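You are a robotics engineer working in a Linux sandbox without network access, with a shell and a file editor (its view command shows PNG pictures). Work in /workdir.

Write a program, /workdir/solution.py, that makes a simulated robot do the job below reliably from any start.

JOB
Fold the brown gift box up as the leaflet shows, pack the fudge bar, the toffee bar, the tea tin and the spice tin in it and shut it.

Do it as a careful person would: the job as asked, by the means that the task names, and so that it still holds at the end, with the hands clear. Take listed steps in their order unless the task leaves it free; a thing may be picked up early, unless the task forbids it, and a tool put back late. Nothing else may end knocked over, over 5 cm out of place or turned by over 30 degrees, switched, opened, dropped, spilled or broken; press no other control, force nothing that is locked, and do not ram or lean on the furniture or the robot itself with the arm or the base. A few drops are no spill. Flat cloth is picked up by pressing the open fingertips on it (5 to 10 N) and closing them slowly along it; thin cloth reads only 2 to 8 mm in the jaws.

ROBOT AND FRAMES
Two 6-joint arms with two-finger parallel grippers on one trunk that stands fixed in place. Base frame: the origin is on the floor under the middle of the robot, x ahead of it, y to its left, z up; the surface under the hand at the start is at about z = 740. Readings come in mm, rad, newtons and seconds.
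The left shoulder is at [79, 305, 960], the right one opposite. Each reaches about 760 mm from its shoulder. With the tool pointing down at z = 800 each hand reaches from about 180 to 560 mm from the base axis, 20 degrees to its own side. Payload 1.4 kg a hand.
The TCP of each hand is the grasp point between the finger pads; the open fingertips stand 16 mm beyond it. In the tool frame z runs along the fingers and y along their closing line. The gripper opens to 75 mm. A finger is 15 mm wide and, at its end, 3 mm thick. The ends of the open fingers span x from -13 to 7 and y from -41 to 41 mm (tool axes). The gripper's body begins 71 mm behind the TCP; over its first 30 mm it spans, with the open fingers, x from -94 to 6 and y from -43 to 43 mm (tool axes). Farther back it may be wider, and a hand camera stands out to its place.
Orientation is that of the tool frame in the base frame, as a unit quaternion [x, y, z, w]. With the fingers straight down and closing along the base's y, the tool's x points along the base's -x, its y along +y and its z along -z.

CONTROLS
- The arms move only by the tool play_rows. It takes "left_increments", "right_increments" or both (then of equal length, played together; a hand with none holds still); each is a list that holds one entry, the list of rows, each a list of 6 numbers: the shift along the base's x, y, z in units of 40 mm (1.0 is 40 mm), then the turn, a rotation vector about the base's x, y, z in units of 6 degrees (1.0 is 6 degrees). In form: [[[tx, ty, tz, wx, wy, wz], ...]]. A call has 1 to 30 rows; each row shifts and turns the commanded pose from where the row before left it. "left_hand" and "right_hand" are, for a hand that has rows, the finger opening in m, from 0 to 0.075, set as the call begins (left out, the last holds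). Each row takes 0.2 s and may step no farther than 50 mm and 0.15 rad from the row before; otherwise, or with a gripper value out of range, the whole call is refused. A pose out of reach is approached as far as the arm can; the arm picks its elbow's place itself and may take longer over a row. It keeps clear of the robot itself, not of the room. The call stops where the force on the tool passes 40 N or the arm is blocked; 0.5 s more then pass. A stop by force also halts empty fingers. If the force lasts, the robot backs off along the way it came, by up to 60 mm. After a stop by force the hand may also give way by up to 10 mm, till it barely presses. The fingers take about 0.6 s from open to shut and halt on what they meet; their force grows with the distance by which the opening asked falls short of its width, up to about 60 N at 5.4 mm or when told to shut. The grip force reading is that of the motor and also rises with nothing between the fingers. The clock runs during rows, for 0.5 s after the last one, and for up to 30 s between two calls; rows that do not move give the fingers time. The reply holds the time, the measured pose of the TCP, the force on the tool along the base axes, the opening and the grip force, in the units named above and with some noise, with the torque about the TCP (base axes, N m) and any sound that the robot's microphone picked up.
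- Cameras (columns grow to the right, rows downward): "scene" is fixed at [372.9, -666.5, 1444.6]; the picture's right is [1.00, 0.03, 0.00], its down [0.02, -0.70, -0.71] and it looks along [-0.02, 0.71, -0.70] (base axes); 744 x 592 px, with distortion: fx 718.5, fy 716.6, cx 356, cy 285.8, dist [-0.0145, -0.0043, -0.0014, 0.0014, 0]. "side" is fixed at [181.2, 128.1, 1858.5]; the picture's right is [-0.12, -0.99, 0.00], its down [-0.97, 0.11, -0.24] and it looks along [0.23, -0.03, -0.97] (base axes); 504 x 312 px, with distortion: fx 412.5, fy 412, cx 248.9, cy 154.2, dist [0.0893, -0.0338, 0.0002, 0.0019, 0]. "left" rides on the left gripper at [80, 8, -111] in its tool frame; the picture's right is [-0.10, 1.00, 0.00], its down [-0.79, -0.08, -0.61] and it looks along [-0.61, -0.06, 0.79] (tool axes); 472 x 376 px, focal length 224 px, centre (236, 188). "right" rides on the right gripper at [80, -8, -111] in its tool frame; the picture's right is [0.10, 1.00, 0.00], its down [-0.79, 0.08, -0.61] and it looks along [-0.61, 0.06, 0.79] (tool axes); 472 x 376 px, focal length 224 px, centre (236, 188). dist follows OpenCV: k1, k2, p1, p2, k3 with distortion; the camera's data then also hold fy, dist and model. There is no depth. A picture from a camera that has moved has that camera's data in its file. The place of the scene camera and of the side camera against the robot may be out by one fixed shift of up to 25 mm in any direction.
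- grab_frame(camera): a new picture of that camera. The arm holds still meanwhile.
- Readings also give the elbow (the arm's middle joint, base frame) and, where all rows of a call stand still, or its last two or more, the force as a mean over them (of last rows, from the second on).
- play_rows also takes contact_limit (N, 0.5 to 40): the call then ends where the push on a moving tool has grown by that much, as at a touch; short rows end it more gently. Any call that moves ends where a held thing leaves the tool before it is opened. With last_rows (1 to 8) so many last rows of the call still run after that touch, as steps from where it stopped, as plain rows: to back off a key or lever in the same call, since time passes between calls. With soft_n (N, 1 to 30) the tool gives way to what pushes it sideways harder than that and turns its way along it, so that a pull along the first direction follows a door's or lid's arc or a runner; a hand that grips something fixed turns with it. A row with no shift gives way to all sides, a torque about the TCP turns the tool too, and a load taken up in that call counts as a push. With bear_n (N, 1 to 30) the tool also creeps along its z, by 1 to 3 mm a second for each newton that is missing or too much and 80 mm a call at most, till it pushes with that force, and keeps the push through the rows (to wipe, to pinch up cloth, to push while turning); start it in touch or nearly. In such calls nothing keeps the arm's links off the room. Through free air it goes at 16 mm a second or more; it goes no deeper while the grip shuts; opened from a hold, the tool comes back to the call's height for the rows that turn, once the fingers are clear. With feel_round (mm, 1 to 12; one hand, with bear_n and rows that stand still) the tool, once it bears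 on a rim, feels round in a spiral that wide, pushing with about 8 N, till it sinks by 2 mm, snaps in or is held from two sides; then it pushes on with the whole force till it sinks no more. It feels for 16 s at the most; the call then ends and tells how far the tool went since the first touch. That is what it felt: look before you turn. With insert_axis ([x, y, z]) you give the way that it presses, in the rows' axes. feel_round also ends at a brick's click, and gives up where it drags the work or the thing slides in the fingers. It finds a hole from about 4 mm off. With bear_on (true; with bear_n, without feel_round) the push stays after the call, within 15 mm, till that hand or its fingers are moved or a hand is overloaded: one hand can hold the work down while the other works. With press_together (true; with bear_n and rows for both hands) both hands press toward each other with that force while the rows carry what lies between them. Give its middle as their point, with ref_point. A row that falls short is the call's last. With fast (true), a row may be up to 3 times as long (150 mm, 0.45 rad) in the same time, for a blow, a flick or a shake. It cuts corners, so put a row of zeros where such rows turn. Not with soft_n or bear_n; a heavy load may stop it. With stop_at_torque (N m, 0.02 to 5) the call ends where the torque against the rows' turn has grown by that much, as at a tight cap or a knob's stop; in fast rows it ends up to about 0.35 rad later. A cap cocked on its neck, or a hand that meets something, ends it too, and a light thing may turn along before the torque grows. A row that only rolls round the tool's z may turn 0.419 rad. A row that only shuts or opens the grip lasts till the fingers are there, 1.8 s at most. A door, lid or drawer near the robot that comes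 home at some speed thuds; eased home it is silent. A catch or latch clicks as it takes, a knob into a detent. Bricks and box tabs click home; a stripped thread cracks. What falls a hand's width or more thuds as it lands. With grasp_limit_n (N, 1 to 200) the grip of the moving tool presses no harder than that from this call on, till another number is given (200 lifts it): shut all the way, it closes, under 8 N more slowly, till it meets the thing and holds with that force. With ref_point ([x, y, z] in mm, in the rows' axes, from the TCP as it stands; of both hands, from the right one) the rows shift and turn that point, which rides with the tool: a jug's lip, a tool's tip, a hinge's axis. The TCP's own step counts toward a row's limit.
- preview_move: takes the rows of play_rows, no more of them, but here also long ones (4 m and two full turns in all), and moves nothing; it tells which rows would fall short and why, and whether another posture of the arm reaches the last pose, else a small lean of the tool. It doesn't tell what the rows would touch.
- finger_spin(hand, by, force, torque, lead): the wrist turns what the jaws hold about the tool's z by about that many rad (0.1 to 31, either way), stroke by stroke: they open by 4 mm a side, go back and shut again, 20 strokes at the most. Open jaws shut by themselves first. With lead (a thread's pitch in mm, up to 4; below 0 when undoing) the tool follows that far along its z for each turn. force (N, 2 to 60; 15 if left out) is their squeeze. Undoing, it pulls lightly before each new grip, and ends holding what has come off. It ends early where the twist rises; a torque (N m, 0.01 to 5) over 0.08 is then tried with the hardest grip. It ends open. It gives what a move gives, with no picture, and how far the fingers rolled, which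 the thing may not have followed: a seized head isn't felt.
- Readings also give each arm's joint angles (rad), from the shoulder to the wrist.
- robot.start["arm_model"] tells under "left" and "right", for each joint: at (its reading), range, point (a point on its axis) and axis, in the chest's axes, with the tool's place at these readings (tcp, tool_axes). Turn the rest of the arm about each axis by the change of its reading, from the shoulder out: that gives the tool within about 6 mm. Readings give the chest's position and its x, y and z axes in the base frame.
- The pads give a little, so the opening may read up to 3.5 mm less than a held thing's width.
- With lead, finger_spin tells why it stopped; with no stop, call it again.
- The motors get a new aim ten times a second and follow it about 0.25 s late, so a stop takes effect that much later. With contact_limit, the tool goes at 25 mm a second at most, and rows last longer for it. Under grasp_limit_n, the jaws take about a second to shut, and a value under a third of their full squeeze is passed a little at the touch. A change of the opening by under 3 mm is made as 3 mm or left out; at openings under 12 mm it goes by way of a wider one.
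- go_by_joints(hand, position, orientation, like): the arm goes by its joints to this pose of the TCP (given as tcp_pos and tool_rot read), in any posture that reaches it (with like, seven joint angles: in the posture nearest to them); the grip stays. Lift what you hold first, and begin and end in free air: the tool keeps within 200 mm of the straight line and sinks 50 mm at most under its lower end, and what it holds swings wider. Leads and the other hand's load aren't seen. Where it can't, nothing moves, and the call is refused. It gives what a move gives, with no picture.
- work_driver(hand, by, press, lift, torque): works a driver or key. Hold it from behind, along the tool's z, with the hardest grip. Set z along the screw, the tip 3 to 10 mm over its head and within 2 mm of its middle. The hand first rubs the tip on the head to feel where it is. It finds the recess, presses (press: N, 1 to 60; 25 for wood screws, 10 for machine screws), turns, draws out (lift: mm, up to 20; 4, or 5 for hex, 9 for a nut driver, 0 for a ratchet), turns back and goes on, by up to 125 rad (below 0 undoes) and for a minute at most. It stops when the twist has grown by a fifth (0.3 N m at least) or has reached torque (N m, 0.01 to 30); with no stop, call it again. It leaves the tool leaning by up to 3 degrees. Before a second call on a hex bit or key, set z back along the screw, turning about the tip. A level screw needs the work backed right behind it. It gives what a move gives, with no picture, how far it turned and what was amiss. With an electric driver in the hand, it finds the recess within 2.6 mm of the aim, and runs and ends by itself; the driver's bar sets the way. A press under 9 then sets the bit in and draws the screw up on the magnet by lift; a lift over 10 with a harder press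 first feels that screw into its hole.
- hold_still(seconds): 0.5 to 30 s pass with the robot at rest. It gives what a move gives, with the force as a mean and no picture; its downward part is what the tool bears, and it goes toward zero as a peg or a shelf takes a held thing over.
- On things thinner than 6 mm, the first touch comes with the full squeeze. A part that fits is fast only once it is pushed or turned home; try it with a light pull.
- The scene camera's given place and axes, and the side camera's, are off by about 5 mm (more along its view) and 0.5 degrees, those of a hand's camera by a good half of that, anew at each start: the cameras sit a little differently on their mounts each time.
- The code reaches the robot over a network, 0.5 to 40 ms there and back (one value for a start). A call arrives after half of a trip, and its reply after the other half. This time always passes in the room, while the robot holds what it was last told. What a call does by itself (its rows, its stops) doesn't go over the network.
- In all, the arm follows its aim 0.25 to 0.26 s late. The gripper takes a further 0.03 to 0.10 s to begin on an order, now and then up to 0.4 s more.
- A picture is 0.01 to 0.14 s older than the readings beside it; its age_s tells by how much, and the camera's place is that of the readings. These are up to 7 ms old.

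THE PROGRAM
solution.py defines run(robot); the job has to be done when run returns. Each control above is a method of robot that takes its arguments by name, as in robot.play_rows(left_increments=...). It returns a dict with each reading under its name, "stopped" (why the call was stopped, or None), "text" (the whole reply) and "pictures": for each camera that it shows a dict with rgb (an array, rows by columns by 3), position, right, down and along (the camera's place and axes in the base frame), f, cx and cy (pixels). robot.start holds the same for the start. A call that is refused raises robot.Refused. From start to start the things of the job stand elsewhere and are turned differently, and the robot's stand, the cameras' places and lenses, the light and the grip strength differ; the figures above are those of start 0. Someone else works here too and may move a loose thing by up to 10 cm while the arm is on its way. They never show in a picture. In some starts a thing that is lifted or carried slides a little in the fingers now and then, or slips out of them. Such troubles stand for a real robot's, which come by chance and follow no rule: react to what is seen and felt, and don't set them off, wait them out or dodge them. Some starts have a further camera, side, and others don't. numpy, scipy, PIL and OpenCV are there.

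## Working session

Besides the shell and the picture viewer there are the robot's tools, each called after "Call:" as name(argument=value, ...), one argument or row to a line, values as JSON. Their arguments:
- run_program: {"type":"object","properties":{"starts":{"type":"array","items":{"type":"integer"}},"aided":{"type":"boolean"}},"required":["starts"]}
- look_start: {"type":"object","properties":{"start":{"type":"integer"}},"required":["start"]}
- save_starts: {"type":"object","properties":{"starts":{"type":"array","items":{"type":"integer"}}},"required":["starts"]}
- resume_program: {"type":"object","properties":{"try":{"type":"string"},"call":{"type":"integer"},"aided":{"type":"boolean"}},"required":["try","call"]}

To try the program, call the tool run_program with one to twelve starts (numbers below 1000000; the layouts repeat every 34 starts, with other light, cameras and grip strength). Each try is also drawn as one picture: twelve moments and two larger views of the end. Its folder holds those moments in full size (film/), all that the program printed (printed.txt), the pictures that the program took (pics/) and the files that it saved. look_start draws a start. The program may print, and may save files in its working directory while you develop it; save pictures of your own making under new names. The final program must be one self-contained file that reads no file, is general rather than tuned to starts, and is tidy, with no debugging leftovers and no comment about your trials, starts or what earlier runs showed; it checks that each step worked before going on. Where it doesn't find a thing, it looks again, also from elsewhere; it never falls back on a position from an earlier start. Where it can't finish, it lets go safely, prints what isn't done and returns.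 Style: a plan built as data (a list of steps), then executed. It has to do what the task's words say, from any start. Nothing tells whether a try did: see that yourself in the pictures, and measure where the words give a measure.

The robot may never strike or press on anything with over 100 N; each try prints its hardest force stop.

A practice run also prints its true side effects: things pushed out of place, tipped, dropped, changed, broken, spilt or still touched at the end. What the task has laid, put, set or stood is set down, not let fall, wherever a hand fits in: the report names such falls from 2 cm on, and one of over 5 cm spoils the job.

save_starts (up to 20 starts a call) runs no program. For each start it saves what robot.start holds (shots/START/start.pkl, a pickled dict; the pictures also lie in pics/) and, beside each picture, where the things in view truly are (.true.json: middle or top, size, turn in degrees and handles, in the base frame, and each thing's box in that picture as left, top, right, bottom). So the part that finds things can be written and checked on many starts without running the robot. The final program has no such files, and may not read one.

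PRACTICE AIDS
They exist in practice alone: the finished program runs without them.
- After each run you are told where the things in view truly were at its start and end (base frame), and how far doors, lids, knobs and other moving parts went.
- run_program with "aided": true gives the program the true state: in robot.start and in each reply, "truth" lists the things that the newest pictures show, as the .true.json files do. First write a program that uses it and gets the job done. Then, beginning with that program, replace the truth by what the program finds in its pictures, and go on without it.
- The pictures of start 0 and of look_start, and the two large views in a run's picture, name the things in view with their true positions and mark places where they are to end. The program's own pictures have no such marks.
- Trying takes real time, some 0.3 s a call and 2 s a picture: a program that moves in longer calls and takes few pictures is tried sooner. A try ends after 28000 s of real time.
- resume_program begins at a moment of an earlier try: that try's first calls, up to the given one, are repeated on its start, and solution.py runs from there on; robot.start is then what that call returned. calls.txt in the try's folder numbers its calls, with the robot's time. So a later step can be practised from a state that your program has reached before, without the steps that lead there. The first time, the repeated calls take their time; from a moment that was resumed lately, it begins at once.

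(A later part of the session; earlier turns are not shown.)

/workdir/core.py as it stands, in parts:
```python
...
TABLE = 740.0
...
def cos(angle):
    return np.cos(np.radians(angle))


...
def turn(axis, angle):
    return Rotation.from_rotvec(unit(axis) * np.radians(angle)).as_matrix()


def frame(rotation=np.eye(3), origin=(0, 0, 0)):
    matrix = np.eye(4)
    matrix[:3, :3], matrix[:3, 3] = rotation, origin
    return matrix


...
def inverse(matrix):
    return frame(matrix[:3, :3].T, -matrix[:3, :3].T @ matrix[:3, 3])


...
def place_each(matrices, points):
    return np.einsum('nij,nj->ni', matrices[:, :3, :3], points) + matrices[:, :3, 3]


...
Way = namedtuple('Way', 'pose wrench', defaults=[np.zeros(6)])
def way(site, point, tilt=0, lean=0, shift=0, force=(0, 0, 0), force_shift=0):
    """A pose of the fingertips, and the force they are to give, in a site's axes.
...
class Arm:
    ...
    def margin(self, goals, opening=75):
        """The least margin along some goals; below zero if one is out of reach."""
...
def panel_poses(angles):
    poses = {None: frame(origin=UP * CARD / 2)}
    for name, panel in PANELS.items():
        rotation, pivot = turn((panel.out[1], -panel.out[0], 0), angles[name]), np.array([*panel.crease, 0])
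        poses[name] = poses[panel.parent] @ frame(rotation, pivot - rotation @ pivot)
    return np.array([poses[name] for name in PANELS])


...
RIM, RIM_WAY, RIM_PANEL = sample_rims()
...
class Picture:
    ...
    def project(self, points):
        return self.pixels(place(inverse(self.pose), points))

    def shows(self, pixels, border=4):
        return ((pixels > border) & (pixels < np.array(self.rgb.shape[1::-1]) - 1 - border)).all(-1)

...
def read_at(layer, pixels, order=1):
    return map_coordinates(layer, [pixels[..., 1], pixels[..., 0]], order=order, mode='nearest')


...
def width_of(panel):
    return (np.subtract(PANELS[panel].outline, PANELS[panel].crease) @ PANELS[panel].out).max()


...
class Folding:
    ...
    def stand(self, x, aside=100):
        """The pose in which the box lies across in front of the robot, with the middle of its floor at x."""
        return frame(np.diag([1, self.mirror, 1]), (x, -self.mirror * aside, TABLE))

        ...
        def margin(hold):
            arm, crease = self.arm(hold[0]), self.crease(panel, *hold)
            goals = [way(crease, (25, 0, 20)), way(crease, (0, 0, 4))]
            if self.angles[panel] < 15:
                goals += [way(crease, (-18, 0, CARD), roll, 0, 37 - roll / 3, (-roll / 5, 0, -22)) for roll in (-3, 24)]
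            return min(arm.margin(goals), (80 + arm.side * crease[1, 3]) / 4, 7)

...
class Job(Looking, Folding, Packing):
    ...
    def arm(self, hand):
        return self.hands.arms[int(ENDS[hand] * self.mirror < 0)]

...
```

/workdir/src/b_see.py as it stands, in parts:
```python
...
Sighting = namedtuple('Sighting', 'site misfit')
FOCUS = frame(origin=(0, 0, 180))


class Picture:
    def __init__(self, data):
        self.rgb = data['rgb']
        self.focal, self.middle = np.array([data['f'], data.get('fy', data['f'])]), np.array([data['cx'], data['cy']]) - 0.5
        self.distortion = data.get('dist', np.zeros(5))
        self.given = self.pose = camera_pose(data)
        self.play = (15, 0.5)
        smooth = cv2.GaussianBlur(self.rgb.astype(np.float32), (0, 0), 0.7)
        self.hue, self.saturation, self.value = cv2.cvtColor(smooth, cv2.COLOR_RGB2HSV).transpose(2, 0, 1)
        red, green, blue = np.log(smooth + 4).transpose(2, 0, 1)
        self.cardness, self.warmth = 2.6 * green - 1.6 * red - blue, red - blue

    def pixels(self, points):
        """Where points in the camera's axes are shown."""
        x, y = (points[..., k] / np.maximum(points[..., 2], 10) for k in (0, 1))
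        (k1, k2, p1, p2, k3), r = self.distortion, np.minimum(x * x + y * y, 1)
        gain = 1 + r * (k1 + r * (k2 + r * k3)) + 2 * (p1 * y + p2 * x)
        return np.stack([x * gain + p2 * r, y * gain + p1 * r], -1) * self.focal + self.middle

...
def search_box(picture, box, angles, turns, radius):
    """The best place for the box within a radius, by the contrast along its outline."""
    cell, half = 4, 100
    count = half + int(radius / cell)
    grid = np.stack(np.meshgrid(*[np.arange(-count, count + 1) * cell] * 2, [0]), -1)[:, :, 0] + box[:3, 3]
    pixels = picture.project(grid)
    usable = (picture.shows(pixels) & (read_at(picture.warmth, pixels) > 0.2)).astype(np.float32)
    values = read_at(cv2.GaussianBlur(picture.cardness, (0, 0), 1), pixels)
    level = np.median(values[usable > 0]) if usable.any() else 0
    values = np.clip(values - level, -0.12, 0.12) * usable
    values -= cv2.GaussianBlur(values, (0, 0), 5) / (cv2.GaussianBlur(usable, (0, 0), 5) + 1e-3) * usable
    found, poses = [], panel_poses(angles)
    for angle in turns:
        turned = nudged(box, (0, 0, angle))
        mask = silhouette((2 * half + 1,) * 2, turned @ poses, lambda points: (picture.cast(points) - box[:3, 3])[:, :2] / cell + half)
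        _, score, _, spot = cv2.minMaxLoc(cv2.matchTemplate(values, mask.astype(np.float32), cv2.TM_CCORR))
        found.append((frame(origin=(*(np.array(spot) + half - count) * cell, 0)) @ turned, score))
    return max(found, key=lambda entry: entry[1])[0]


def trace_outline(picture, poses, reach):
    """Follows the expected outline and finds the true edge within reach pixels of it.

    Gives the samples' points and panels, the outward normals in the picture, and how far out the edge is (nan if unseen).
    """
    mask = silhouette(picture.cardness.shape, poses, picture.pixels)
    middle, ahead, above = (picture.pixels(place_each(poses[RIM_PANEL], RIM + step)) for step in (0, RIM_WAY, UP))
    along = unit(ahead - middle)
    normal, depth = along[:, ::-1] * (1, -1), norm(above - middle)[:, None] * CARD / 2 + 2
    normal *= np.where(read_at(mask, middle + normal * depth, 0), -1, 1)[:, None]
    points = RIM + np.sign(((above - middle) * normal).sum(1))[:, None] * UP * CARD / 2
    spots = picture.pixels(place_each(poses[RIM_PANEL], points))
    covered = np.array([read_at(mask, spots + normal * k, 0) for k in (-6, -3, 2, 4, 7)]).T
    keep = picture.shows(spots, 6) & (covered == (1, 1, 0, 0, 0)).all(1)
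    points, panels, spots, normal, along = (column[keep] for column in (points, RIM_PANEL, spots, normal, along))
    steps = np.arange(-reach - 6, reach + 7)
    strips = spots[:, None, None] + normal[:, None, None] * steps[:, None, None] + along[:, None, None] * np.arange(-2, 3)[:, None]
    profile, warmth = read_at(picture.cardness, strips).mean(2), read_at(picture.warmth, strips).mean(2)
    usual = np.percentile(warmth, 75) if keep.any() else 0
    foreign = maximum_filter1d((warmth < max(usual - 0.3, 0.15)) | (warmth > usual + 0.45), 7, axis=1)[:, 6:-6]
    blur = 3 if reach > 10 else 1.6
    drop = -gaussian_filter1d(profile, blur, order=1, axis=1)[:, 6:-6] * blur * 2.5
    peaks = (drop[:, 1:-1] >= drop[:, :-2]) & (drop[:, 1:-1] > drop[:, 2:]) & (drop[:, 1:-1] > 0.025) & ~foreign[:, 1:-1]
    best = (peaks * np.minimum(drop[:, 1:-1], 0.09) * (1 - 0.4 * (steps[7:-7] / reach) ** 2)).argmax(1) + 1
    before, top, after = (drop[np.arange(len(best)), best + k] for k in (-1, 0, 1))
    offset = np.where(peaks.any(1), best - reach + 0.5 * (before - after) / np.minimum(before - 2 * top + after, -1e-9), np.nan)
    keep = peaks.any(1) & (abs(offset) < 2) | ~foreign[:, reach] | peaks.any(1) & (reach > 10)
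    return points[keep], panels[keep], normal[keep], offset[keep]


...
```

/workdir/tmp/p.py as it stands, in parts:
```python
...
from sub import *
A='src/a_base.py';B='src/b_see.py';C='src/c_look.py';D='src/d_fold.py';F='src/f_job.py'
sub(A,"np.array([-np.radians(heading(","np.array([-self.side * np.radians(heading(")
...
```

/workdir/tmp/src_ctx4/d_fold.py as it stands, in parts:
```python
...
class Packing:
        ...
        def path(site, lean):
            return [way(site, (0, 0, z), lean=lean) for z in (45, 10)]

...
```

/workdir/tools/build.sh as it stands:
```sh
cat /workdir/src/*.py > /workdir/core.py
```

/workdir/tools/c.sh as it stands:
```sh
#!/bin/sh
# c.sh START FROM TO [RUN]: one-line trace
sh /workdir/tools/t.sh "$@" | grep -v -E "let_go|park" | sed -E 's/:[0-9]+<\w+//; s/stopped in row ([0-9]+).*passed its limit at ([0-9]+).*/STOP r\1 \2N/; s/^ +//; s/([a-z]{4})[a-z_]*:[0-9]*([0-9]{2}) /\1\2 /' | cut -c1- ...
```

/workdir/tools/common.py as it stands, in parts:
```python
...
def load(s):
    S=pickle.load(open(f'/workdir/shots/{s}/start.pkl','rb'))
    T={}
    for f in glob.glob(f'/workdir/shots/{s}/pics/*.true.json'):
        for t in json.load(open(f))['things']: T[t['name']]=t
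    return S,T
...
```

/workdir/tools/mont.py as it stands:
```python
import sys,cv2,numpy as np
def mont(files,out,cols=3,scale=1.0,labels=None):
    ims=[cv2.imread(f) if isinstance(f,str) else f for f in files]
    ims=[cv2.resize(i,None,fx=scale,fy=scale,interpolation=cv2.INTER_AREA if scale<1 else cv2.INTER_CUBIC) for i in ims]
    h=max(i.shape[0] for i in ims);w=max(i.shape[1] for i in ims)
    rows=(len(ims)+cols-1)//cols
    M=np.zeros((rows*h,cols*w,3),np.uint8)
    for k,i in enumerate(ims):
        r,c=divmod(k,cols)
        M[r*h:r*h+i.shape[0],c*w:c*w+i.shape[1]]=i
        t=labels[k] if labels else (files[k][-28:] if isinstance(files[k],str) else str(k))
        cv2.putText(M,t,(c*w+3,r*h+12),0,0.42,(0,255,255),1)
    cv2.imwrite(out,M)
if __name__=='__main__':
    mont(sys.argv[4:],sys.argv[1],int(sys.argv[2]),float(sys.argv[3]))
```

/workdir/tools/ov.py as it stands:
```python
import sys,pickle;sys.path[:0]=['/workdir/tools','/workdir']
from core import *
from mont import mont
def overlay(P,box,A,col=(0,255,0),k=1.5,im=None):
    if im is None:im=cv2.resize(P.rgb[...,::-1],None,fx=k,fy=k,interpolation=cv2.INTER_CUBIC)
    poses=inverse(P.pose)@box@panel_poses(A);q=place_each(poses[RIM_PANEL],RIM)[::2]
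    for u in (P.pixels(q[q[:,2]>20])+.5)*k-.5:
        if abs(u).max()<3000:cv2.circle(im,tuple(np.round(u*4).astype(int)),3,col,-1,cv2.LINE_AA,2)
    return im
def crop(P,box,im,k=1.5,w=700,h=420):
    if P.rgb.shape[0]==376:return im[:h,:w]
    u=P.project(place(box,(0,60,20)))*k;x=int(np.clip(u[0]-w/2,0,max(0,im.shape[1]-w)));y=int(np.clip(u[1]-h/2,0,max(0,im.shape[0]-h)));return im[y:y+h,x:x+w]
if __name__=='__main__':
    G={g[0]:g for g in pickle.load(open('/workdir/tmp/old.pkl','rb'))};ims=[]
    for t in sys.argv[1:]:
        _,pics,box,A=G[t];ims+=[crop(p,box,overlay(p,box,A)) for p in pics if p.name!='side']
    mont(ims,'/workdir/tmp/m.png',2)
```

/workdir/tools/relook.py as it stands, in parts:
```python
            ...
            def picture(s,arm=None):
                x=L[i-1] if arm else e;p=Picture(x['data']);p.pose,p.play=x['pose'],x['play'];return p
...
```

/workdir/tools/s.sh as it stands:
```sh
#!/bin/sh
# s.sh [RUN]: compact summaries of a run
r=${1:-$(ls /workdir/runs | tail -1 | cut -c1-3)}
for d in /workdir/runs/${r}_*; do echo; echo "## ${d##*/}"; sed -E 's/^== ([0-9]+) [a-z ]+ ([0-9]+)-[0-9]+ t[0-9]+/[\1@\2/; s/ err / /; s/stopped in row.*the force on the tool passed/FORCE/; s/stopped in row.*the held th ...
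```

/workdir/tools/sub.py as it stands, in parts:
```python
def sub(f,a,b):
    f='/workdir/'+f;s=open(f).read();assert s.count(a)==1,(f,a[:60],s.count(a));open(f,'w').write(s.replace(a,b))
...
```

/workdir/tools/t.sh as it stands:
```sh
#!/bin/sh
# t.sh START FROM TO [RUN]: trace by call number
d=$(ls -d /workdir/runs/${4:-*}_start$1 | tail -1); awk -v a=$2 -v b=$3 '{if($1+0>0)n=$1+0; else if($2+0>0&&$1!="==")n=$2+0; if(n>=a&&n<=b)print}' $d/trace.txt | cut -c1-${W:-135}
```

```bash
cd /workdir && cat tools/relook.py tools/lv.py; W=140 sh tools/s.sh 052 | grep -A12 -i "start69" | head -30; ls runs | tail -20; nproc
```

```text
"""relook.py RUN_startS ... : replays the logged looks with the present code; prints the bad ones"""
import sys,os,pickle,time;sys.path[:0]=['/workdir/tools','/workdir']
from core import *
from dev import ab,fi
for r in sys.argv[1:]:
    L=pickle.load(open(f'/workdir/runs/{r}/log.pkl','rb'))['log'];E=[];EA=[];out=[]
    for i,e in enumerate(L):
        if 'tbox' not in e or e['n']<int(os.environ.get('N',0)):continue
        class J(Looking):
            def picture(s,arm=None):
                x=L[i-1] if arm else e;p=Picture(x['data']);p.pose,p.play=x['pose'],x['play'];return p
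        j=J();j.box,j.angles=e['box'],dict(e['angles']);g,ed=e['guesses'],e.get('edges',[])
        if 'edges' not in e and '88' in str(g):
            ps=[k for x in g for k in x[0]];g,ed=(),[PANELS[p].parent for p in ps if 'ear' in p]+ps
        if os.environ.get('FRONT'):g,ed=[[dict(zip(FRONT,s)) for s in FRONT_STATES]],[]
        names=[k for x in g for k in x[0]]+list(ed);A=e['tangles'];bad=''
        try:j.look(1,g,ed)
        except Trouble as t:bad=str(t)
        d,w=gap(e['tbox'],j.box);E.append(norm(d));EA+=[abs(j.angles[k]-A[k]) for k in names]
        if bad or norm(d)>4 or any(abs(j.angles[k]-A[k])>5 for k in names):out.append(f"{e['n']} {fi([*d[:2],np.degrees(w[2])])} "+' '.join(f'{ab(k)} {j.angles[k]:.0f}/{A[k]:.0f}' for k in names)+' '+bad)
    print(r,len(E),np.percentile(E,(50,90)).round(1),np.percentile(EA,(50,90)).round(1),*out,sep=' | ')
"""lv.py RUN_startS call call ... : logged pictures with the true (green) outline"""
import sys,os,pickle;sys.path[:0]=['/workdir/tools','/workdir']
from ov import *
os.path.exists('/workdir/tmp/m.png') and os.remove('/workdir/tmp/m.png')
L=pickle.load(open(f'/workdir/runs/{sys.argv[1]}/log.pkl','rb'))['log'];ims=[];k=float(os.environ.get('K',1))
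for n in map(int,sys.argv[2:]):
    i=min(range(len(L)),key=lambda i:abs(L[i]['n']-n));e=L[i];t=e if 'tbox' in e else L[min(i+1,len(L)-1)];p=Picture(e['data']);p.pose=e['pose']
    im=overlay(p,t['tbox'],t['tangles'],k=k) if 'tbox' in t and os.environ.get('O') else cv2.resize(p.rgb[...,::-1],None,fx=k,fy=k,interpolation=cv2.INTER_CUBIC)
    ims.append(crop(p,e['box'],im,k,int(472*k),int(int(os.environ.get('H',280))*k)))
mont(ims,'/workdir/tmp/m.png',int(os.environ.get('C',2)),labels=sys.argv[2:])
## 052_start69
gauge 0,1,0 mirror -1.0 0,0,0,1,1,-2 0,0,-1,3,1,-2|[0@0|[1@37|[2@39|look 115 gauge:974 8,-2,0 ns 18/19|[3@64 ns:57|162 stroke:865 l e24,-8,14 F2,0,0 w47 B:(367,97,1,0) fs:15 FORCE its limit at 40 N (the readings are from after the stop); the commanded pos|[4@131 fs:72|[5@199|[6@234|[7@259 nbe:88 fs:71 fbe:83|[8@285|[9@301|[10@317 FW:89 wt:89 iw:90 nfe:90|[11@343|[12@381|[13@434 flap:69|[14@471 nw:92 fw:94|!! 517 fold the back wall up: the box does not look as it should|!! 530 fold the back wall up: the box does not look as it should|!! 543 fold the back wall up: the box does not look as it should|!! 556 fold the back wall up: the box does not look as it should|[15@503|
## 052_start70
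gauge -2,-1,0 mirror -1.0 0,-1,0,1,0,-3 1,0,0,-2,2,2|[0@0|[1@37|[2@39|[3@63 ns:55|[4@101 fs:72|[5@155|[6@190|[7@215 ns:75 nbe:87 fs:72 fbe:84|[8@241|[9@257|[10@273 FW:89 wt:89 iw:90|[11@299|[12@337|[13@374 flap:69|434 press_ov:1029 r e5,3,1 F0,1,2 w0 nw:172 FORCE its limit at 40 N (the readings are from after the stop); the commanded pose is now the me|!! 436 square the wings: the right hand was held up|[14@411 nw:100 fw:93|[15@452|[16@467|[17@480|[18@492|[19@505|look 521 is_shut:1227 1,1,0 BW 26/31 lid 6/-1|[20@517 BW:88 lid:92 flap:88 fbe:89|DONE nw:100|
## 052_start71
gauge -1,1,1 mirror -1.0 0,0,-1,-2,-1,1 0,0,0,-2,0,-1|[0@0|[1@37|[2@39|[3@64 ns:56|!! 174 fold the far side up: the far side is not between the fingers|[4@130 fs:72|[5@222|[6@256|[7@281 ns:72 nbe:86 fs:73 fbe:82|[8@307|[9@323|352 seat_tab:1127 l e2,-2,-4 F5,-2,1 w9 wt:76 iw:105 FORCE its limit at 66 N (the readings are from after the stop); the commanded pose is n|!! 354 lock the front wall: the left hand was held up|look 365 inspect 2,-1,-1 FW 88/90 wt 90/76 iw 90/103|look 368 inspect 2,1,-1 FW 88/90 wt 90/76 iw 90/103|look 371 inspect 1,0,0 FW 87/90 wt 90/76 iw 90/103|[10@339 FW:89 wt:89 iw:90|[11@378|[12@415|[13@452 flap:70|[14@489 nw:94 fw:94|[15@522|[16@537|[17@550|[18@562|[19@576|[20@588 BW:88 lid:92 flap:88 fbe:89|DONE nw:94 fw:93|
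## 052_start94
gauge -2,-1,0 mirror 1.0 0,0,0,2,0,2 1,0,0,-4,2,2|[0@0|[1@36|[2@38|71 stroke:865 r e-11,-8,9 F0,0,1 w62 ns:10 FORCE its limit at 40 N (the readings are from after the stop); the commanded pose is now the me|!! 100 fold the near side up: the near side is not between the fingers|look 110 inspect 3,-2,0 ns 13/29|look 113 gauge:974 1,1,0 ns 21/29|look 116 gauge:974 1,-1,0 ns 18/29|[3@51 ns:60|[4@132 fs:72|[5@185|[6@220|[7@245 ns:78 nbe:88 fs:73 fbe:85|[8@271|[9@287|[10@303 FW:89 wt:90 iw:89 nfe:90|[11@334|[12@371|[13@408 flap:69|[14@445 nw:94 fw:95|[15@479|[16@494|[17@506|[18@518|[19@531|[20@543 BW:88 lid:92 flap:88 fbe:89|DONE nw:94 fw:94|
049_start13
049_start23
049_start32
049_start6
050_start13
050_start23
050_start32
050_start6
051_start38
051_start49
051_start51
051_start55
051_start60
051_start62
052_start63
052_start68
052_start69
052_start70
052_start71
052_start94
2
```

```bash
cd /workdir && O=1 K=1.3 H=330 python tools/lv.py 052_start69 516 517; cat tools/ov.py
```

```text
import sys,pickle;sys.path[:0]=['/workdir/tools','/workdir']
from core import *
from mont import mont
def overlay(P,box,A,col=(0,255,0),k=1.5,im=None):
    if im is None:im=cv2.resize(P.rgb[...,::-1],None,fx=k,fy=k,interpolation=cv2.INTER_CUBIC)
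    poses=inverse(P.pose)@box@panel_poses(A);q=place_each(poses[RIM_PANEL],RIM)[::2]
    for u in (P.pixels(q[q[:,2]>20])+.5)*k-.5:
        if abs(u).max()<3000:cv2.circle(im,tuple(np.round(u*4).astype(int)),3,col,-1,cv2.LINE_AA,2)
    return im
def crop(P,box,im,k=1.5,w=700,h=420):
    if P.rgb.shape[0]==376:return im[:h,:w]
    u=P.project(place(box,(0,60,20)))*k;x=int(np.clip(u[0]-w/2,0,max(0,im.shape[1]-w)));y=int(np.clip(u[1]-h/2,0,max(0,im.shape[0]-h)));return im[y:y+h,x:x+w]
if __name__=='__main__':
    G={g[0]:g for g in pickle.load(open('/workdir/tmp/old.pkl','rb'))};ims=[]
    for t in sys.argv[1:]:
        _,pics,box,A=G[t];ims+=[crop(p,box,overlay(p,box,A)) for p in pics if p.name!='side']
    mont(ims,'/workdir/tmp/m.png',2)
```

View /workdir/tmp/m.png

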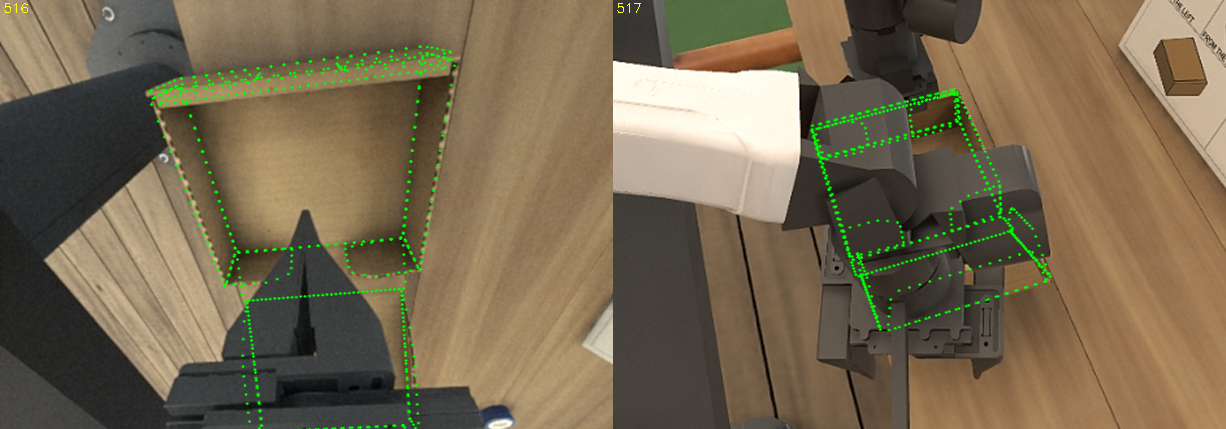

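```bash
cd /workdir && export OMP_NUM_THREADS=1 && cat > tmp/us.py <<'E'
import sys,pickle,glob;sys.path[:0]=['/workdir/tools','/workdir']
from core import *
G=np.array(list(product(range(240,700,20),range(-400,401,20),[TABLE])))
for r in sorted(glob.glob('/workdir/runs/05[012]_*')):
    L=pickle.load(open(r+'/log.pkl','rb'))['log'];D={0:[],1:[]}
    for i,e in enumerate(L):
        if 'tbox' not in e:continue
        for k,x in enumerate((L[i-1],e)):
            p=Picture(x['data']);p.pose=x['pose'];u=p.project(G);w=read_at(p.warmth,u[p.shows(u)])
            q=p.project(place_each((e['tbox']@panel_poses(e['tangles']))[RIM_PANEL],RIM));q=q[p.shows(q)]
            if len(q)<10:continue
            s=read_at(p.warmth,q)
            D[k].append((np.percentile(w,5),np.percentile(w,85),np.percentile(s,75)))
    print(r[-11:],*[np.percentile(D[k],(2,50,98),axis=0).T.round(2).tolist() for k in D])
E
python tmp/us.py
```

```text
050_start13 [[-0.23, -0.09, 0.04], [0.36, 0.43, 0.54], [0.34, 0.43, 0.53]] [[-0.06, -0.04, 0.0], [0.48, 0.49, 0.5], [0.47, 0.5, 0.54]]
050_start23 [[-0.12, -0.03, 0.06], [0.43, 0.47, 0.56], [0.42, 0.48, 0.57]] [[0.01, 0.11, 0.42], [0.47, 0.48, 0.51], [0.47, 0.51, 0.59]]
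050_start32 [[0.02, 0.09, 0.2], [0.56, 0.6, 0.67], [0.55, 0.59, 0.69]] [[0.02, 0.18, 0.3], [0.52, 0.54, 0.55], [0.53, 0.56, 0.59]]
/050_start6 [[-0.03, 0.02, 0.15], [0.51, 0.54, 0.65], [0.5, 0.55, 0.65]] [[0.01, 0.17, 0.23], [0.54, 0.55, 0.56], [0.54, 0.6, 0.66]]
051_start38 [[-0.17, -0.11, 0.06], [0.41, 0.45, 0.54], [0.41, 0.44, 0.56]] [[0.05, 0.09, 0.09], [0.52, 0.55, 0.58], [0.51, 0.57, 0.66]]
051_start49 [[-0.11, 0.03, 0.15], [0.44, 0.53, 0.63], [0.43, 0.52, 0.65]] [[-0.12, -0.1, -0.06], [0.44, 0.45, 0.46], [0.43, 0.45, 0.52]]
051_start51 [[-0.18, -0.09, 0.03], [0.39, 0.42, 0.53], [0.38, 0.43, 0.52]] [[-0.14, -0.05, 0.0], [0.34, 0.36, 0.37], [0.33, 0.4, 0.49]]
051_start55 [[0.01, 0.03, 0.16], [0.48, 0.57, 0.64], [0.47, 0.57, 0.65]] [[-0.13, -0.11, -0.07], [0.43, 0.45, 0.45], [0.41, 0.44, 0.49]]
051_start60 [[-0.03, 0.01, 0.13], [0.49, 0.5, 0.51], [0.48, 0.49, 0.49]] [[0.01, 0.16, 0.21], [0.46, 0.46, 0.46], [0.47, 0.47, 0.47]]
051_start62 [[-0.06, 0.05, 0.13], [0.49, 0.53, 0.63], [0.47, 0.54, 0.64]] [[0.0, 0.01, 0.08], [0.55, 0.56, 0.57], [0.55, 0.58, 0.63]]
052_start63 [[-0.17, -0.03, 0.28], [0.42, 0.45, 0.62], [0.41, 0.46, 0.59]] [[-0.11, -0.08, -0.04], [0.44, 0.46, 0.47], [0.43, 0.46, 0.53]]
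052_start68 [[-0.11, -0.0, 0.15], [0.44, 0.48, 0.62], [0.42, 0.5, 0.61]] [[-0.04, -0.01, 0.08], [0.47, 0.49, 0.51], [0.45, 0.54, 0.59]]
052_start69 [[-0.12, 0.09, 0.34], [0.46, 0.56, 0.7], [0.45, 0.55, 0.7]] [[0.13, 0.16, 0.21], [0.62, 0.63, 0.64], [0.3, 0.62, 0.71]]
052_start70 [[-0.28, -0.17, 0.05], [0.34, 0.4, 0.51], [0.33, 0.39, 0.54]] [[-0.0, 0.03, 0.05], [0.47, 0.49, 0.51], [0.45, 0.5, 0.61]]
052_start71 [[-0.22, -0.13, 0.01], [0.36, 0.4, 0.49], [0.36, 0.4, 0.49]] [[-0.06, -0.03, 0.12], [0.43, 0.44, 0.45], [0.43, 0.45, 0.51]]
052_start94 [[-0.15, -0.02, 0.15], [0.46, 0.49, 0.6], [0.43, 0.49, 0.59]] [[0.04, 0.22, 0.43], [0.51, 0.52, 0.54], [0.51, 0.55, 0.63]]
```

```bash
cd /workdir && export OMP_NUM_THREADS=1 && cat tools/sub.py && python - <<'E'
import sys;sys.path.insert(0,'tools')
from sub import *
f='src/b_see.py'
sub(f,"""        self.cardness, self.warmth = 2.6 * green - 1.6 * red - blue, red - blue
""","""        self.cardness, self.warmth = 2.6 * green - 1.6 * red - blue, red - blue
        spots = self.project(WORK_AREA)
        self.table_warmth = np.percentile([0.45, *read_at(self.warmth, spots[self.shows(spots)])], 85)

    def is_brown(self, warmth):
        \"\"\"Whether a colour can be that of the card or the table.\"\"\"
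        return (warmth > max(self.table_warmth - 0.29, 0.15)) & (warmth < self.table_warmth + 0.46)
""")
sub(f,"""FOCUS = frame(origin=(0, 0, 180))
""","""FOCUS = frame(origin=(0, 0, 180))
WORK_AREA = np.array(list(product(range(240, 700, 20), range(-400, 401, 20), [TABLE])))
""")
sub(f,"(read_at(picture.warmth, pixels) > 0.2))","picture.is_brown(read_at(picture.warmth, pixels)))")
sub(f,"""    usual = np.percentile(warmth, 75) if keep.any() else 0
    foreign = maximum_filter1d((warmth < max(usual - 0.3, 0.15)) | (warmth > usual + 0.45), 7, axis=1)[:, 6:-6]
""","""    foreign = maximum_filter1d(~picture.is_brown(warmth), 7, axis=1)[:, 6:-6]
""")
E
sh tools/build.sh; (cd runs; ls -d 050_* 051_*) | xargs python tools/relook.py > tmp/r1.txt 2>&1 &
(cd runs; ls -d 052_*) | xargs python tools/relook.py > tmp/r2.txt 2>&1; wait; cut -c1-330 tmp/r1.txt tmp/r2.txt
```

```text
def sub(f,a,b):
    f='/workdir/'+f;s=open(f).read();assert s.count(a)==1,(f,a[:60],s.count(a));open(f,'w').write(s.replace(a,b))
def redef(f,name,new):
    """replaces a whole def"""
    import re
    f='/workdir/'+f;s=open(f).read();m=re.search(r'^( *)def %s\(.*\n(?:(?:\1 +.*)?\n)*'%name,s,re.M);body=m.group(0);tail=body[len(body.rstrip('\n')):]
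    open(f,'w').write(s[:m.start()]+(new.strip('\n')+tail if new else '')+s[m.end():])
050_start13 | 53 | [1.9 2.9] | [1.5 4.4] | 323 1,1,0 FW 92/90 wt 90/80 iw 90/99  | 386 0,0,-1 fw 16/24  | 564 1,1,-1 BW 36/32 lid -6/-0 
050_start23 | 53 | [1.8 3.5] | [1.6 4.1] | 196 7,-1,0   | 330 1,2,0 FW 90/90 wt 82/81 iw 91/98  | 356 2,-4,0 nw 19/26  | 461 0,0,0 flap 20/25 
050_start32 | 50 | [1.5 3.2] | [1.1 3.9] | 213 4,4,1   | 293 1,1,0 FW 88/90 wt 91/81 iw 90/98  | 424 0,-3,0 flap 10/24 
050_start6 | 62 | [1.5 3.2] | [1.6 5.2] | 106 -4,1,0 ns 9/15  | 121 -2,0,0 ns 13/20  | 173 2,1,0 fs 13/18  | 273 11,-2,0   | 353 3,0,1 FW 91/90 wt 89/80 iw 90/99  | 576 4,0,1 lid 39/40  | 601 0,0,0  the box does not look as it should | 614 2,-1,0 BW 41/46 lid 27/20 
051_start38 | 63 | [1.7 2.8] | [1.5 4.6] | 217 0,-2,-1 fs 25/72  | 246 0,-1,-1 fs 22/72  | 285 4,-1,-1   | 346 5,-3,-1   | 418 1,-1,-1 FW 88/90 wt 90/81 iw 90/98 
051_start49 | 60 | [3.5 4.6] | [1.3 3.2] | 118 6,0,0 ns 11/12  | 163 8,-3,1 ns 55/54  | 168 4,-1,1   | 185 4,-2,1   | 203 4,-2,1   | 251 4,-1,1 fs 72/72  | 255 3,-4,1 fs 73/72 ns 55/53  | 261 7,0,1   | 272 4,-1,1   | 290 3,-3,1 fs 90/89 ns 88/87 ffe -37/-38 nfe -37/-37  | 322 5,-2,1   | 342 4,-1,1   | 353 4,0,0 fs 91/90  | 369 4
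051_start51 | 57 | [1.6 3.2] | [1.4 3.8] | 327 1,-1,0 FW 89/90 wt 90/80 iw 90/99  | 353 2,-1,0 nw 24/30  | 372 4,-1,0   | 452 3,-1,1  the box does not look as it should
051_start55 | 57 | [1.9 4. ] | [ 2.2 68. ] | 114 10,-6,0 ns 19/21  | 212 7,-3,0   | 316 1,2,0 FW 91/90 wt 90/80 iw 90/99  | 319 2,3,0 FW 54/90 wt 6/80 iw -0/99  | 354 1,4,-1 FW 54/90 wt 9/78 iw 5/101  | 357 2,-9,-1 FW 55/90 wt 11/78 iw 8/101  | 382 2,1,0 FW 89/90 wt 90/78 iw 90/102  | 385 2,5,-1 FW 55/90 wt 6/78 iw 1/102  | 637 
051_start60 | 15 | [1.5 3.1] | [ 1.2 29.9] | 153 1,0,0 ns 28/60  | 178 1,0,0 ns 31/60 
051_start62 | 59 | [1.6 3. ] | [1.3 4.8] | 84 5,0,0 ns 15/13  | 237 12,0,3   | 311 2,-1,0 FW 93/90 wt 90/80 iw 90/99  | 539 6,0,1 lid 61/60  | 553 0,0,1 BW 52/88 lid 48/92  | 574 3,1,0 lid 49/95  | 588 0,4,1 BW 92/88 lid 91/95  | 614 1,1,0 lid 65/95 the box does not look as it should
052_start63 | 53 | [2.8 4.1] | [1.2 4.1] | 89 -5,-3,0 ns 7/0  | 124 -3,-2,0 ns 17/19  | 296 3,-5,0 FW 23/27  | 332 4,-3,0   | 350 2,-3,0 nw 24/28  | 365 4,-3,-1 nw 59/61  | 488 3,1,0 BW 9/-0  | 503 3,1,0 BW 9/-0  | 506 3,1,0  the box does not look as it should | 518 3,0,0 BW 12/-0  | 521 3,0,0  the box does not look as it should
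052_start68 | 57 | [3.4 4.9] | [1.3 3.5] | 110 0,-4,0   | 142 4,2,0   | 160 5,3,0 fs 18/18  | 163 4,2,0   | 175 4,1,0 fs 71/72  | 179 5,-2,0 fs 70/72 ns 55/54  | 214 4,1,1 fs 87/88 ns 88/88 ffe -37/-36 nfe -40/-38  | 220 5,1,1   | 226 5,1,1   | 235 4,1,0 fs 81/82 ns 82/82 ffe 87/88 nfe 86/88  | 277 4,2,0 fs 88/90  | 281 5,2,0   
052_start69 | 59 | [1.9 3. ] | [1.1 3.2] | 100 4,-2,0 ns 13/16  | 115 8,-2,0 ns 18/19 
052_start70 | 49 | [1.9 2.8] | [1.  3.1] | 139 3,1,0 fs 18/24  | 158 4,3,0 fs 73/72 ns 55/54  | 521 1,1,0 BW 25/31 lid 7/-1 
052_start71 | 61 | [1.8 2.5] | [1.2 7.4] | 365 2,-1,-1 FW 88/90 wt 90/76 iw 90/103  | 368 2,1,-1 FW 88/90 wt 90/76 iw 90/103  | 371 1,0,0 FW 87/90 wt 90/76 iw 90/103  | 615 0,0,-1 BW 88/88 lid 87/92 
052_start94 | 55 | [1.6 2.8] | [1.1 3.9] | 110 3,-2,0 ns 13/29  | 113 1,1,0 ns 21/29  | 116 1,-1,0 ns 18/29  | 571 1,1,0 BW 90/88 lid 86/92 
```

```bash
cd /workdir && export OMP_NUM_THREADS=1 && sh tools/c.sh 51 445 458 051; O=1 K=1.3 H=330 python tools/lv.py 051_start51 451 452
```

```text
look 446 inspect err 3,-1,1 fw 59/61 nw 62/61|447 pin:983 r e1,-3,0 F3,0,-1 w0 |448 pin:985 l e-2,-1,0 F0,1,3 w0 |449 pin:986 l e-1,-2,0 F1,-1,16 w0 |450 approach r e1,-2,1 F-5,-2,1 w0 |look 452 approach err 3,-1,1|!! 452 square the wings: the box does not look as it should|
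```

View /workdir/tmp/m.png

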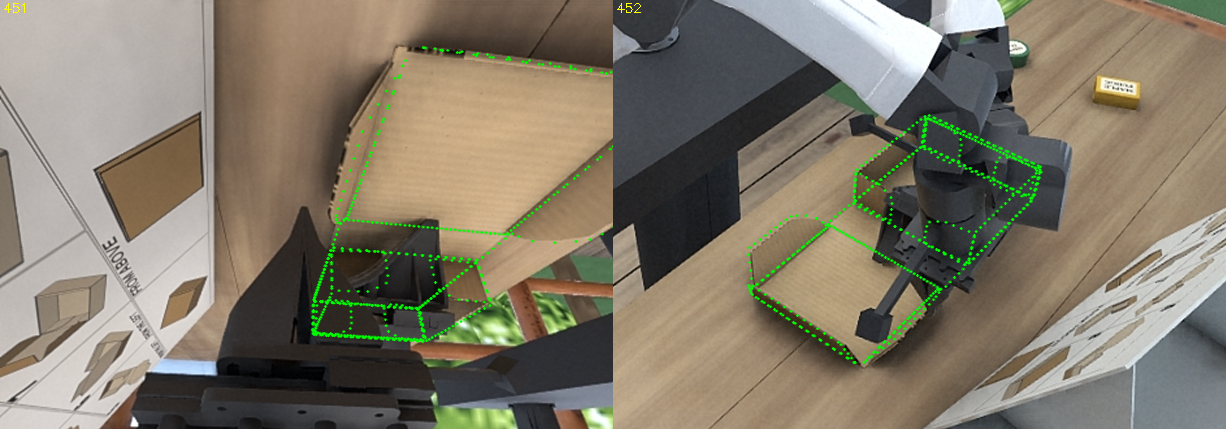

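```bash
cd /workdir && export OMP_NUM_THREADS=1 && cat > tmp/mg.py <<'E'
import sys,pickle,glob;sys.path[:0]=['/workdir/tools','/workdir']
from core import *
class H:pass
for r in sorted(glob.glob('/workdir/runs/05[012]_*/ck_15.pkl')):
    d,arms,_,_=pickle.load(open(r,'rb'));j=Job.__new__(Job);j.__dict__.update(d);j.hands=H();j.hands.arms=arms;arm=j.arm('front')
    def held(angle,lean, press=3, height=34,at=20):
        crease = j.crease('back wall')
        grip = way(j.crease('near side', 'front', at), (0, 0, height), lean=lean, force=(0, 0, -press))
        return Way(crease @ frame(turn((0, 1, 0), angle)) @ inverse(crease) @ grip.pose, grip.wrench)
    o=[]
    for lean,x,a0,k in ((50,385,190,0),(50,385,170,.7),(50,385,100,1.5),(50,385,100,1.8),(35,385,100,1.8)):
        m=[]
        for a in range(0,89,11):
            j.box=j.stand(x,a0+k*a);m.append(arm.margin([held(a,lean)],0))
        o.append('%3.0f@%d'%(min(m),np.argmin(m)*11))
    for a in 100,30:
        j.box=j.stand(385,a);o.append('| %.0f'%arm.margin([held(0,50),held(0,50,0,70)],40))
    print(r[-22:-10],*o)
E
python tmp/mg.py; sh tools/c.sh 71 160 182 052; sh tools/c.sh 94 88 104 052
```

```text
/050_start13   8@88  16@88  16@88  21@88   6@88 | 27 | 33
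/050_start23   4@88  13@88  13@88  17@88   2@88 | 29 | 35
/050_start32   4@88  13@88  13@88  17@88   2@88 | 29 | 35
s/050_start6   6@88  14@88  15@88  19@88   4@88 | 27 | 34
/051_start38   7@88  15@88  16@88  20@88   5@88 | 27 | 33
/051_start49   4@88  13@88  13@88  17@88   2@88 | 30 | 35
/051_start51   6@88  14@88  14@88  19@88   4@88 | 28 | 34
/051_start55  10@88  18@88  18@88  22@88   8@88 | 25 | 31
/051_start62   5@88  13@88  13@88  18@88   3@88 | 28 | 34
/052_start63  -2@88   7@88   7@88  12@88  -4@88 | 33 | 39
/052_start68   2@88  11@88  11@88  15@88  -0@88 | 31 | 37
/052_start69   6@88  14@88  14@88  19@88   4@88 | 29 | 34
/052_start70   4@88  13@88  13@88  18@88   2@88 | 29 | 35
/052_start71  -1@88   8@88   8@88  13@88  -3@88 | 33 | 38
/052_start94   0@88   9@88   9@88  14@88  -2@88 | 33 | 38
160 stro65 l e5,-1,4 F5,0,21 w62 fs:29|161 stro65 l e8,-3,5 F7,-1,20 w56 B:(366,96,0,0) fs:38|162 stro65 l e13,-4,6 F9,0,17 w50 B:(363,95,0,0) fs:45|163 stro66 l e15,-4,7 F0,0,22 w69 fs:18|164 pry:873 l e-1,2,1 F-7,4,1 w75 |165 gaug73 l e-1,-1,1 F3,-2,-1 w75 |look 167 gaug74 err 1,0,-1 fs 18/18|168 approach l e0,1,-2 F2,-1,1 w75 |look 170 approach err 2,1,-1|171 pinc81 l e1,-1,-1 F0,0,2 w75 |172 pinc82 l e1,0,-2 F0,0,1 w75 |173 pinc83 l e6,0,3 F4,-2,0 w0 B:(321,77,10,2) fs:8|174 pinc84 l e1,1,-3 F-2,2,1 w0 B:(318,75,11,6)|!! 174 fold the far side up: the far side is not between the fingers|spot 182 fud 4,0 tof -3,1 tea 3,1 spi -3,0|

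88 stro65 r e-13,-3,7 F-6,-1,19 w47 B:(402,-136,23,0)|89 stro66 r e-11,-3,8 F1,0,18 w69 ns:19|90 pry:873 r e-4,-2,3 F3,1,-2 w75 |91 gaug73 r e0,-1,1 F-4,-1,0 w75 |look 93 gaug74 err 1,-2,0 ns 15/19|94 approach r e-2,-1,-2 F0,0,2 w75 |look 96 approach err 1,1,0|97 pinc81 r e-1,0,-1 F1,-1,2 w75 |98 pinc82 r e-1,-1,1 F0,0,3 w75 |99 pinc83 r e-22,-12,20 F-10,1,19 w16 B:(416,-131,23,0) ns:35|100 pinc84 r e-11,-6,15 F-6,2,15 w7 ns:60|!! 100 fold the near side up: the near side is not between the fingers|
```

```bash
cd /workdir; for f in runs/05[012]_*/trace.txt; do grep -E " pinch:" $f | awk 'NR%4==2{printf "%s ",$4} NR%4==3{printf "%s %s > ",$4,$6} NR%4==0{printf "%s | ",$6}' | cut -c1-230; echo; done
```

```text
e0,0,0 e8,-4,36 w2 > w2 | e-2,-1,-2 e-3,-1,34 w2 > w2 | e-1,2,1 e4,1,2 w2 > w2 | e-4,0,1 e0,-1,1 w2 > w2 | e1,0,0 e8,-1,27 w2 > w2 | e-3,0,-1 e13,-1,26 w2 > w2 | e0,0,-2 e3,9,18 w2 > w2 | 

e0,0,0 e1,-2,36 w2 > w2 | e0,0,0 e-3,1,31 w2 > w2 | e0,1,1 e4,1,1 w2 > w2 | e-2,1,-2 e1,2,-1 w2 > w2 | e-1,-2,1 e2,-1,26 w2 > w2 | e0,2,1 e5,0,26 w2 > w2 | e-1,0,0 e1,-5,24 w2 > w2 | 

e0,1,0 e3,-1,39 w2 > w2 | e1,0,-1 e-1,1,33 w2 > w2 | e-1,-1,2 e1,1,0 w2 > w2 | e-1,2,-1 e0,3,1 w2 > w2 | e-2,-2,-2 e10,-2,29 w2 > w2 | e-3,1,1 e-1,-1,29 w2 > w2 | e-3,-2,-1 e-1,-2,26 w2 > w2 | 

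e-3,1,0 e0,1,35 w2 > w2 | e0,0,1 e-3,-2,37 w2 > w2 | e-3,-1,-1 e1,-2,-1 w2 > w2 | e-1,0,0 e0,-2,2 w2 > w2 | e-5,1,-2 e0,1,22 w2 > w2 | e-3,0,1 e18,-1,23 w2 > w2 | e-3,3,0 e-1,3,26 w2 > w2 | e0,0,19 e9,1,19 w2 > w2 | 

e-2,1,0 e-26,14,24 w13 > w2 | e-3,0,0 e6,-2,37 w5 > w2 | e-5,2,-1 e0,2,0 w2 > w2 | e-5,1,-2 e-1,1,-1 w2 > w2 | e-3,1,-2 e2,1,0 w2 > w2 | e-3,1,0 e-1,1,0 w2 > w2 | e-2,-2,-1 e-1,-1,21 w2 > w2 | e-2,1,-2 e17,2,25 w2 > w2 | e-1,-1,-2

e1,-2,5 e5,2,38 w2 > w2 | e0,-1,1 e-2,-2,35 w2 > w2 | e0,0,1 e3,0,0 w2 > w2 | e-1,0,0 e1,-2,1 w2 > w2 | e-1,3,-1 e7,2,30 w2 > w2 | e-2,-1,-2 e8,-1,27 w2 > w2 | e-1,0,-1 e1,2,26 w2 > w2 | 

e0,-1,-1 e6,-3,30 w2 > w2 | e-4,2,-2 e-5,2,34 w2 > w2 | e-2,-1,-1 e2,-1,-1 w2 > w2 | e-1,-1,0 e0,1,0 w2 > w2 | e-1,0,-1 e1,3,22 w2 > w2 | e-2,2,-2 e13,1,23 w2 > w2 | e0,0,-1 e4,-4,23 w2 > w2 | 

e0,0,1 e3,-1,35 w2 > w2 | e0,2,-1 e-2,2,33 w2 > w2 | e-3,0,-2 e2,1,-1 w2 > w2 | e-3,0,-2 e-2,2,-1 w2 > w2 | e-3,-1,-2 e-4,2,19 w2 > w2 | e-2,1,-2 e14,1,21 w2 > w2 | e-1,0,-1 e2,-5,22 w2 > w2 | 

e-2,-1,-1 e7,3,37 w2 > w2 | e1,0,-1 e2,0,0 w2 > w2 | 

e-2,0,0 e1,-2,36 w2 > w2 | e-1,2,0 e8,2,30 w2 > w2 | e-3,2,0 e2,0,0 w2 > w2 | e-1,-1,-1 e-1,0,0 w2 > w2 | e-1,0,-2 e1,-1,21 w2 > w2 | e-2,0,-1 e13,0,24 w2 > w2 | e-1,0,-2 e-1,4,22 w2 > w2 | 

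e0,0,1 e4,0,36 w2 > w2 | e-1,-1,2 e12,-2,36 w6 > w2 | e1,-1,-2 e2,1,-2 w2 > w2 | e-1,-1,-1 e3,0,0 w2 > w2 | e-1,-1,0 e-1,3,22 w2 > w2 | e0,2,1 e16,2,26 w2 > w2 | e-1,0,0 e2,-5,24 w2 > w2 | 

e0,1,0 e7,-1,38 w2 > w2 | e-1,1,2 e-3,-1,38 w2 > w2 | e0,-1,0 e4,-1,1 w2 > w2 | e-1,-1,0 e-1,-1,0 w2 > w2 | e-2,0,0 e-1,0,-1 w2 > w2 | e-2,1,0 e5,1,31 w2 > w2 | e-1,-1,1 e8,0,29 w2 > w2 | e0,1,0 e3,-1,28 w2 > w2 | 

e-1,1,2 e2,-1,35 w2 > w2 | e1,1,1 e-3,0,36 w2 > w2 | e0,-2,1 e4,0,1 w2 > w2 | e-1,0,0 e-1,0,1 w2 > w2 | e0,0,-1 e8,1,26 w2 > w2 | e0,3,-1 e16,4,23 w2 > w2 | e-2,-1,0 e-2,5,28 w2 > w2 | 

e-2,-1,-2 e-1,-2,36 w2 > w2 | e0,-1,1 e6,-1,30 w2 > w2 | e0,0,4 e2,0,2 w2 > w2 | e0,1,-1 e0,1,0 w2 > w2 | e-2,0,-2 e9,1,31 w2 > w2 | e-1,1,-1 e15,1,23 w2 > w2 | e-1,0,-2 e4,-4,22 w2 > w2 | 

e0,2,1 e-4,6,35 w2 > w2 | e1,0,-2 e6,0,3 w0 > w0 | e-1,1,-1 e-2,1,35 w2 > w2 | e0,-1,-1 e1,-1,-2 w2 > w2 | e-1,1,-1 e0,1,-1 w2 > w2 | e-2,-1,-1 e8,-1,31 w2 > w2 | e0,1,0 e0,1,32 w2 > w2 | e-1,-2,-1 e0,-3,27 w2 > w2 | 

e-1,-1,1 e-22,-12,20 w16 > w7 | e0,2,0 e3,2,26 w2 > w2 | e0,0,1 e1,0,32 w2 > w2 | e-2,2,1 e1,1,-1 w2 > w2 | e-2,1,1 e2,-1,1 w2 > w2 | e0,1,0 e10,0,30 w2 > w2 | e-2,1,-1 e9,1,26 w2 > w2 | e-2,1,0 e-3,-7,29 w2 > w2 | 
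```

```bash
cd /workdir && export OMP_NUM_THREADS=1 && cat > tmp/mg2.py <<'E'
import sys,pickle,glob;sys.path[:0]=['/workdir/tools','/workdir']
from core import *
class H:pass
for r in sorted(glob.glob('/workdir/runs/05[12]_*/ck_15.pkl'))[::2]:
    d,arms,_,_=pickle.load(open(r,'rb'));j=Job.__new__(Job);j.__dict__.update(d);j.hands=H();j.hands.arms=arms
    o=[]
    for panel,hand,at,x in (('near side','lid',35,400),('far side','front',-20,370),('near wing','lid',218,388),('far wing','lid',218,385),('flap','lid',0,388)):
        j.box=j.stand(x);e=width_of(panel)*cos(19)
        o.append(panel[:6]+' '+','.join('%.0f'%j.arm(hand).margin([way(j.crease(panel,hand,at),(e+b,0,h),t,0,-23) for b,h in ((11,25),(11,3),(-3,3))],46) for t in (-24,-18,-12,-6,0)))
    print(r[-22:-10],*o,sep=' | ')
E
python tmp/mg2.py; grep -h "gauge:.*err" runs/05[012]_*/trace.txt | awk '{print $6,$7}' | awk -F'[ /]' '$3<35{a[$1]=a[$1]" "$2"/"$3}END{for(k in a)print k,a[k]}'
```

```text
/051_start38 | near s 7,13,18,24,27 | far si -100,-100,8,23,34 | near w 10,15,20,26,29 | far wi -100,-100,5,21,33 | flap 55,55,54,53,51
/051_start51 | near s 17,22,27,32,31 | far si -100,-100,4,20,32 | near w 17,22,27,31,34 | far wi -100,-100,-100,9,24 | flap 48,48,47,46,44
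/051_start62 | near s 9,14,20,25,28 | far si -100,-100,1,19,31 | near w 9,14,20,26,29 | far wi -100,-100,7,23,35 | flap 55,55,55,54,53
/052_start68 | near s 12,17,23,27,31 | far si -100,-100,-100,13,27 | near w 13,18,23,28,31 | far wi -100,-100,-3,17,30 | flap 53,52,52,50,49
/052_start70 | near s 17,22,27,31,32 | far si -100,-100,-2,18,30 | near w 16,21,27,30,34 | far wi -100,-100,-100,11,25 | flap 49,49,48,46,45
/052_start94 | near s 8,14,19,25,28 | far si -100,-100,-100,10,24 | near w 10,15,20,26,29 | far wi -100,-100,6,22,34 | flap 56,56,55,54,52
fw  23/27 15/18 19/24 15/17 24/27 23/28 17/18 20/24
ns  7/0 13/13 17/19 5/7 9/13 15/17 7/12 13/16 18/19 19/18 9/11 13/18 19/21 8/10 15/19 21/29 18/29
nw  24/28 17/17 18/21 26/27 17/17 16/17
fs  17/16 18/18 14/10 14/15 22/19 13/16 22/24 13/14 18/18 12/14 13/14 18/19 12/16 20/24
flap  27/27 22/23 21/22 27/28 23/24 19/20
```

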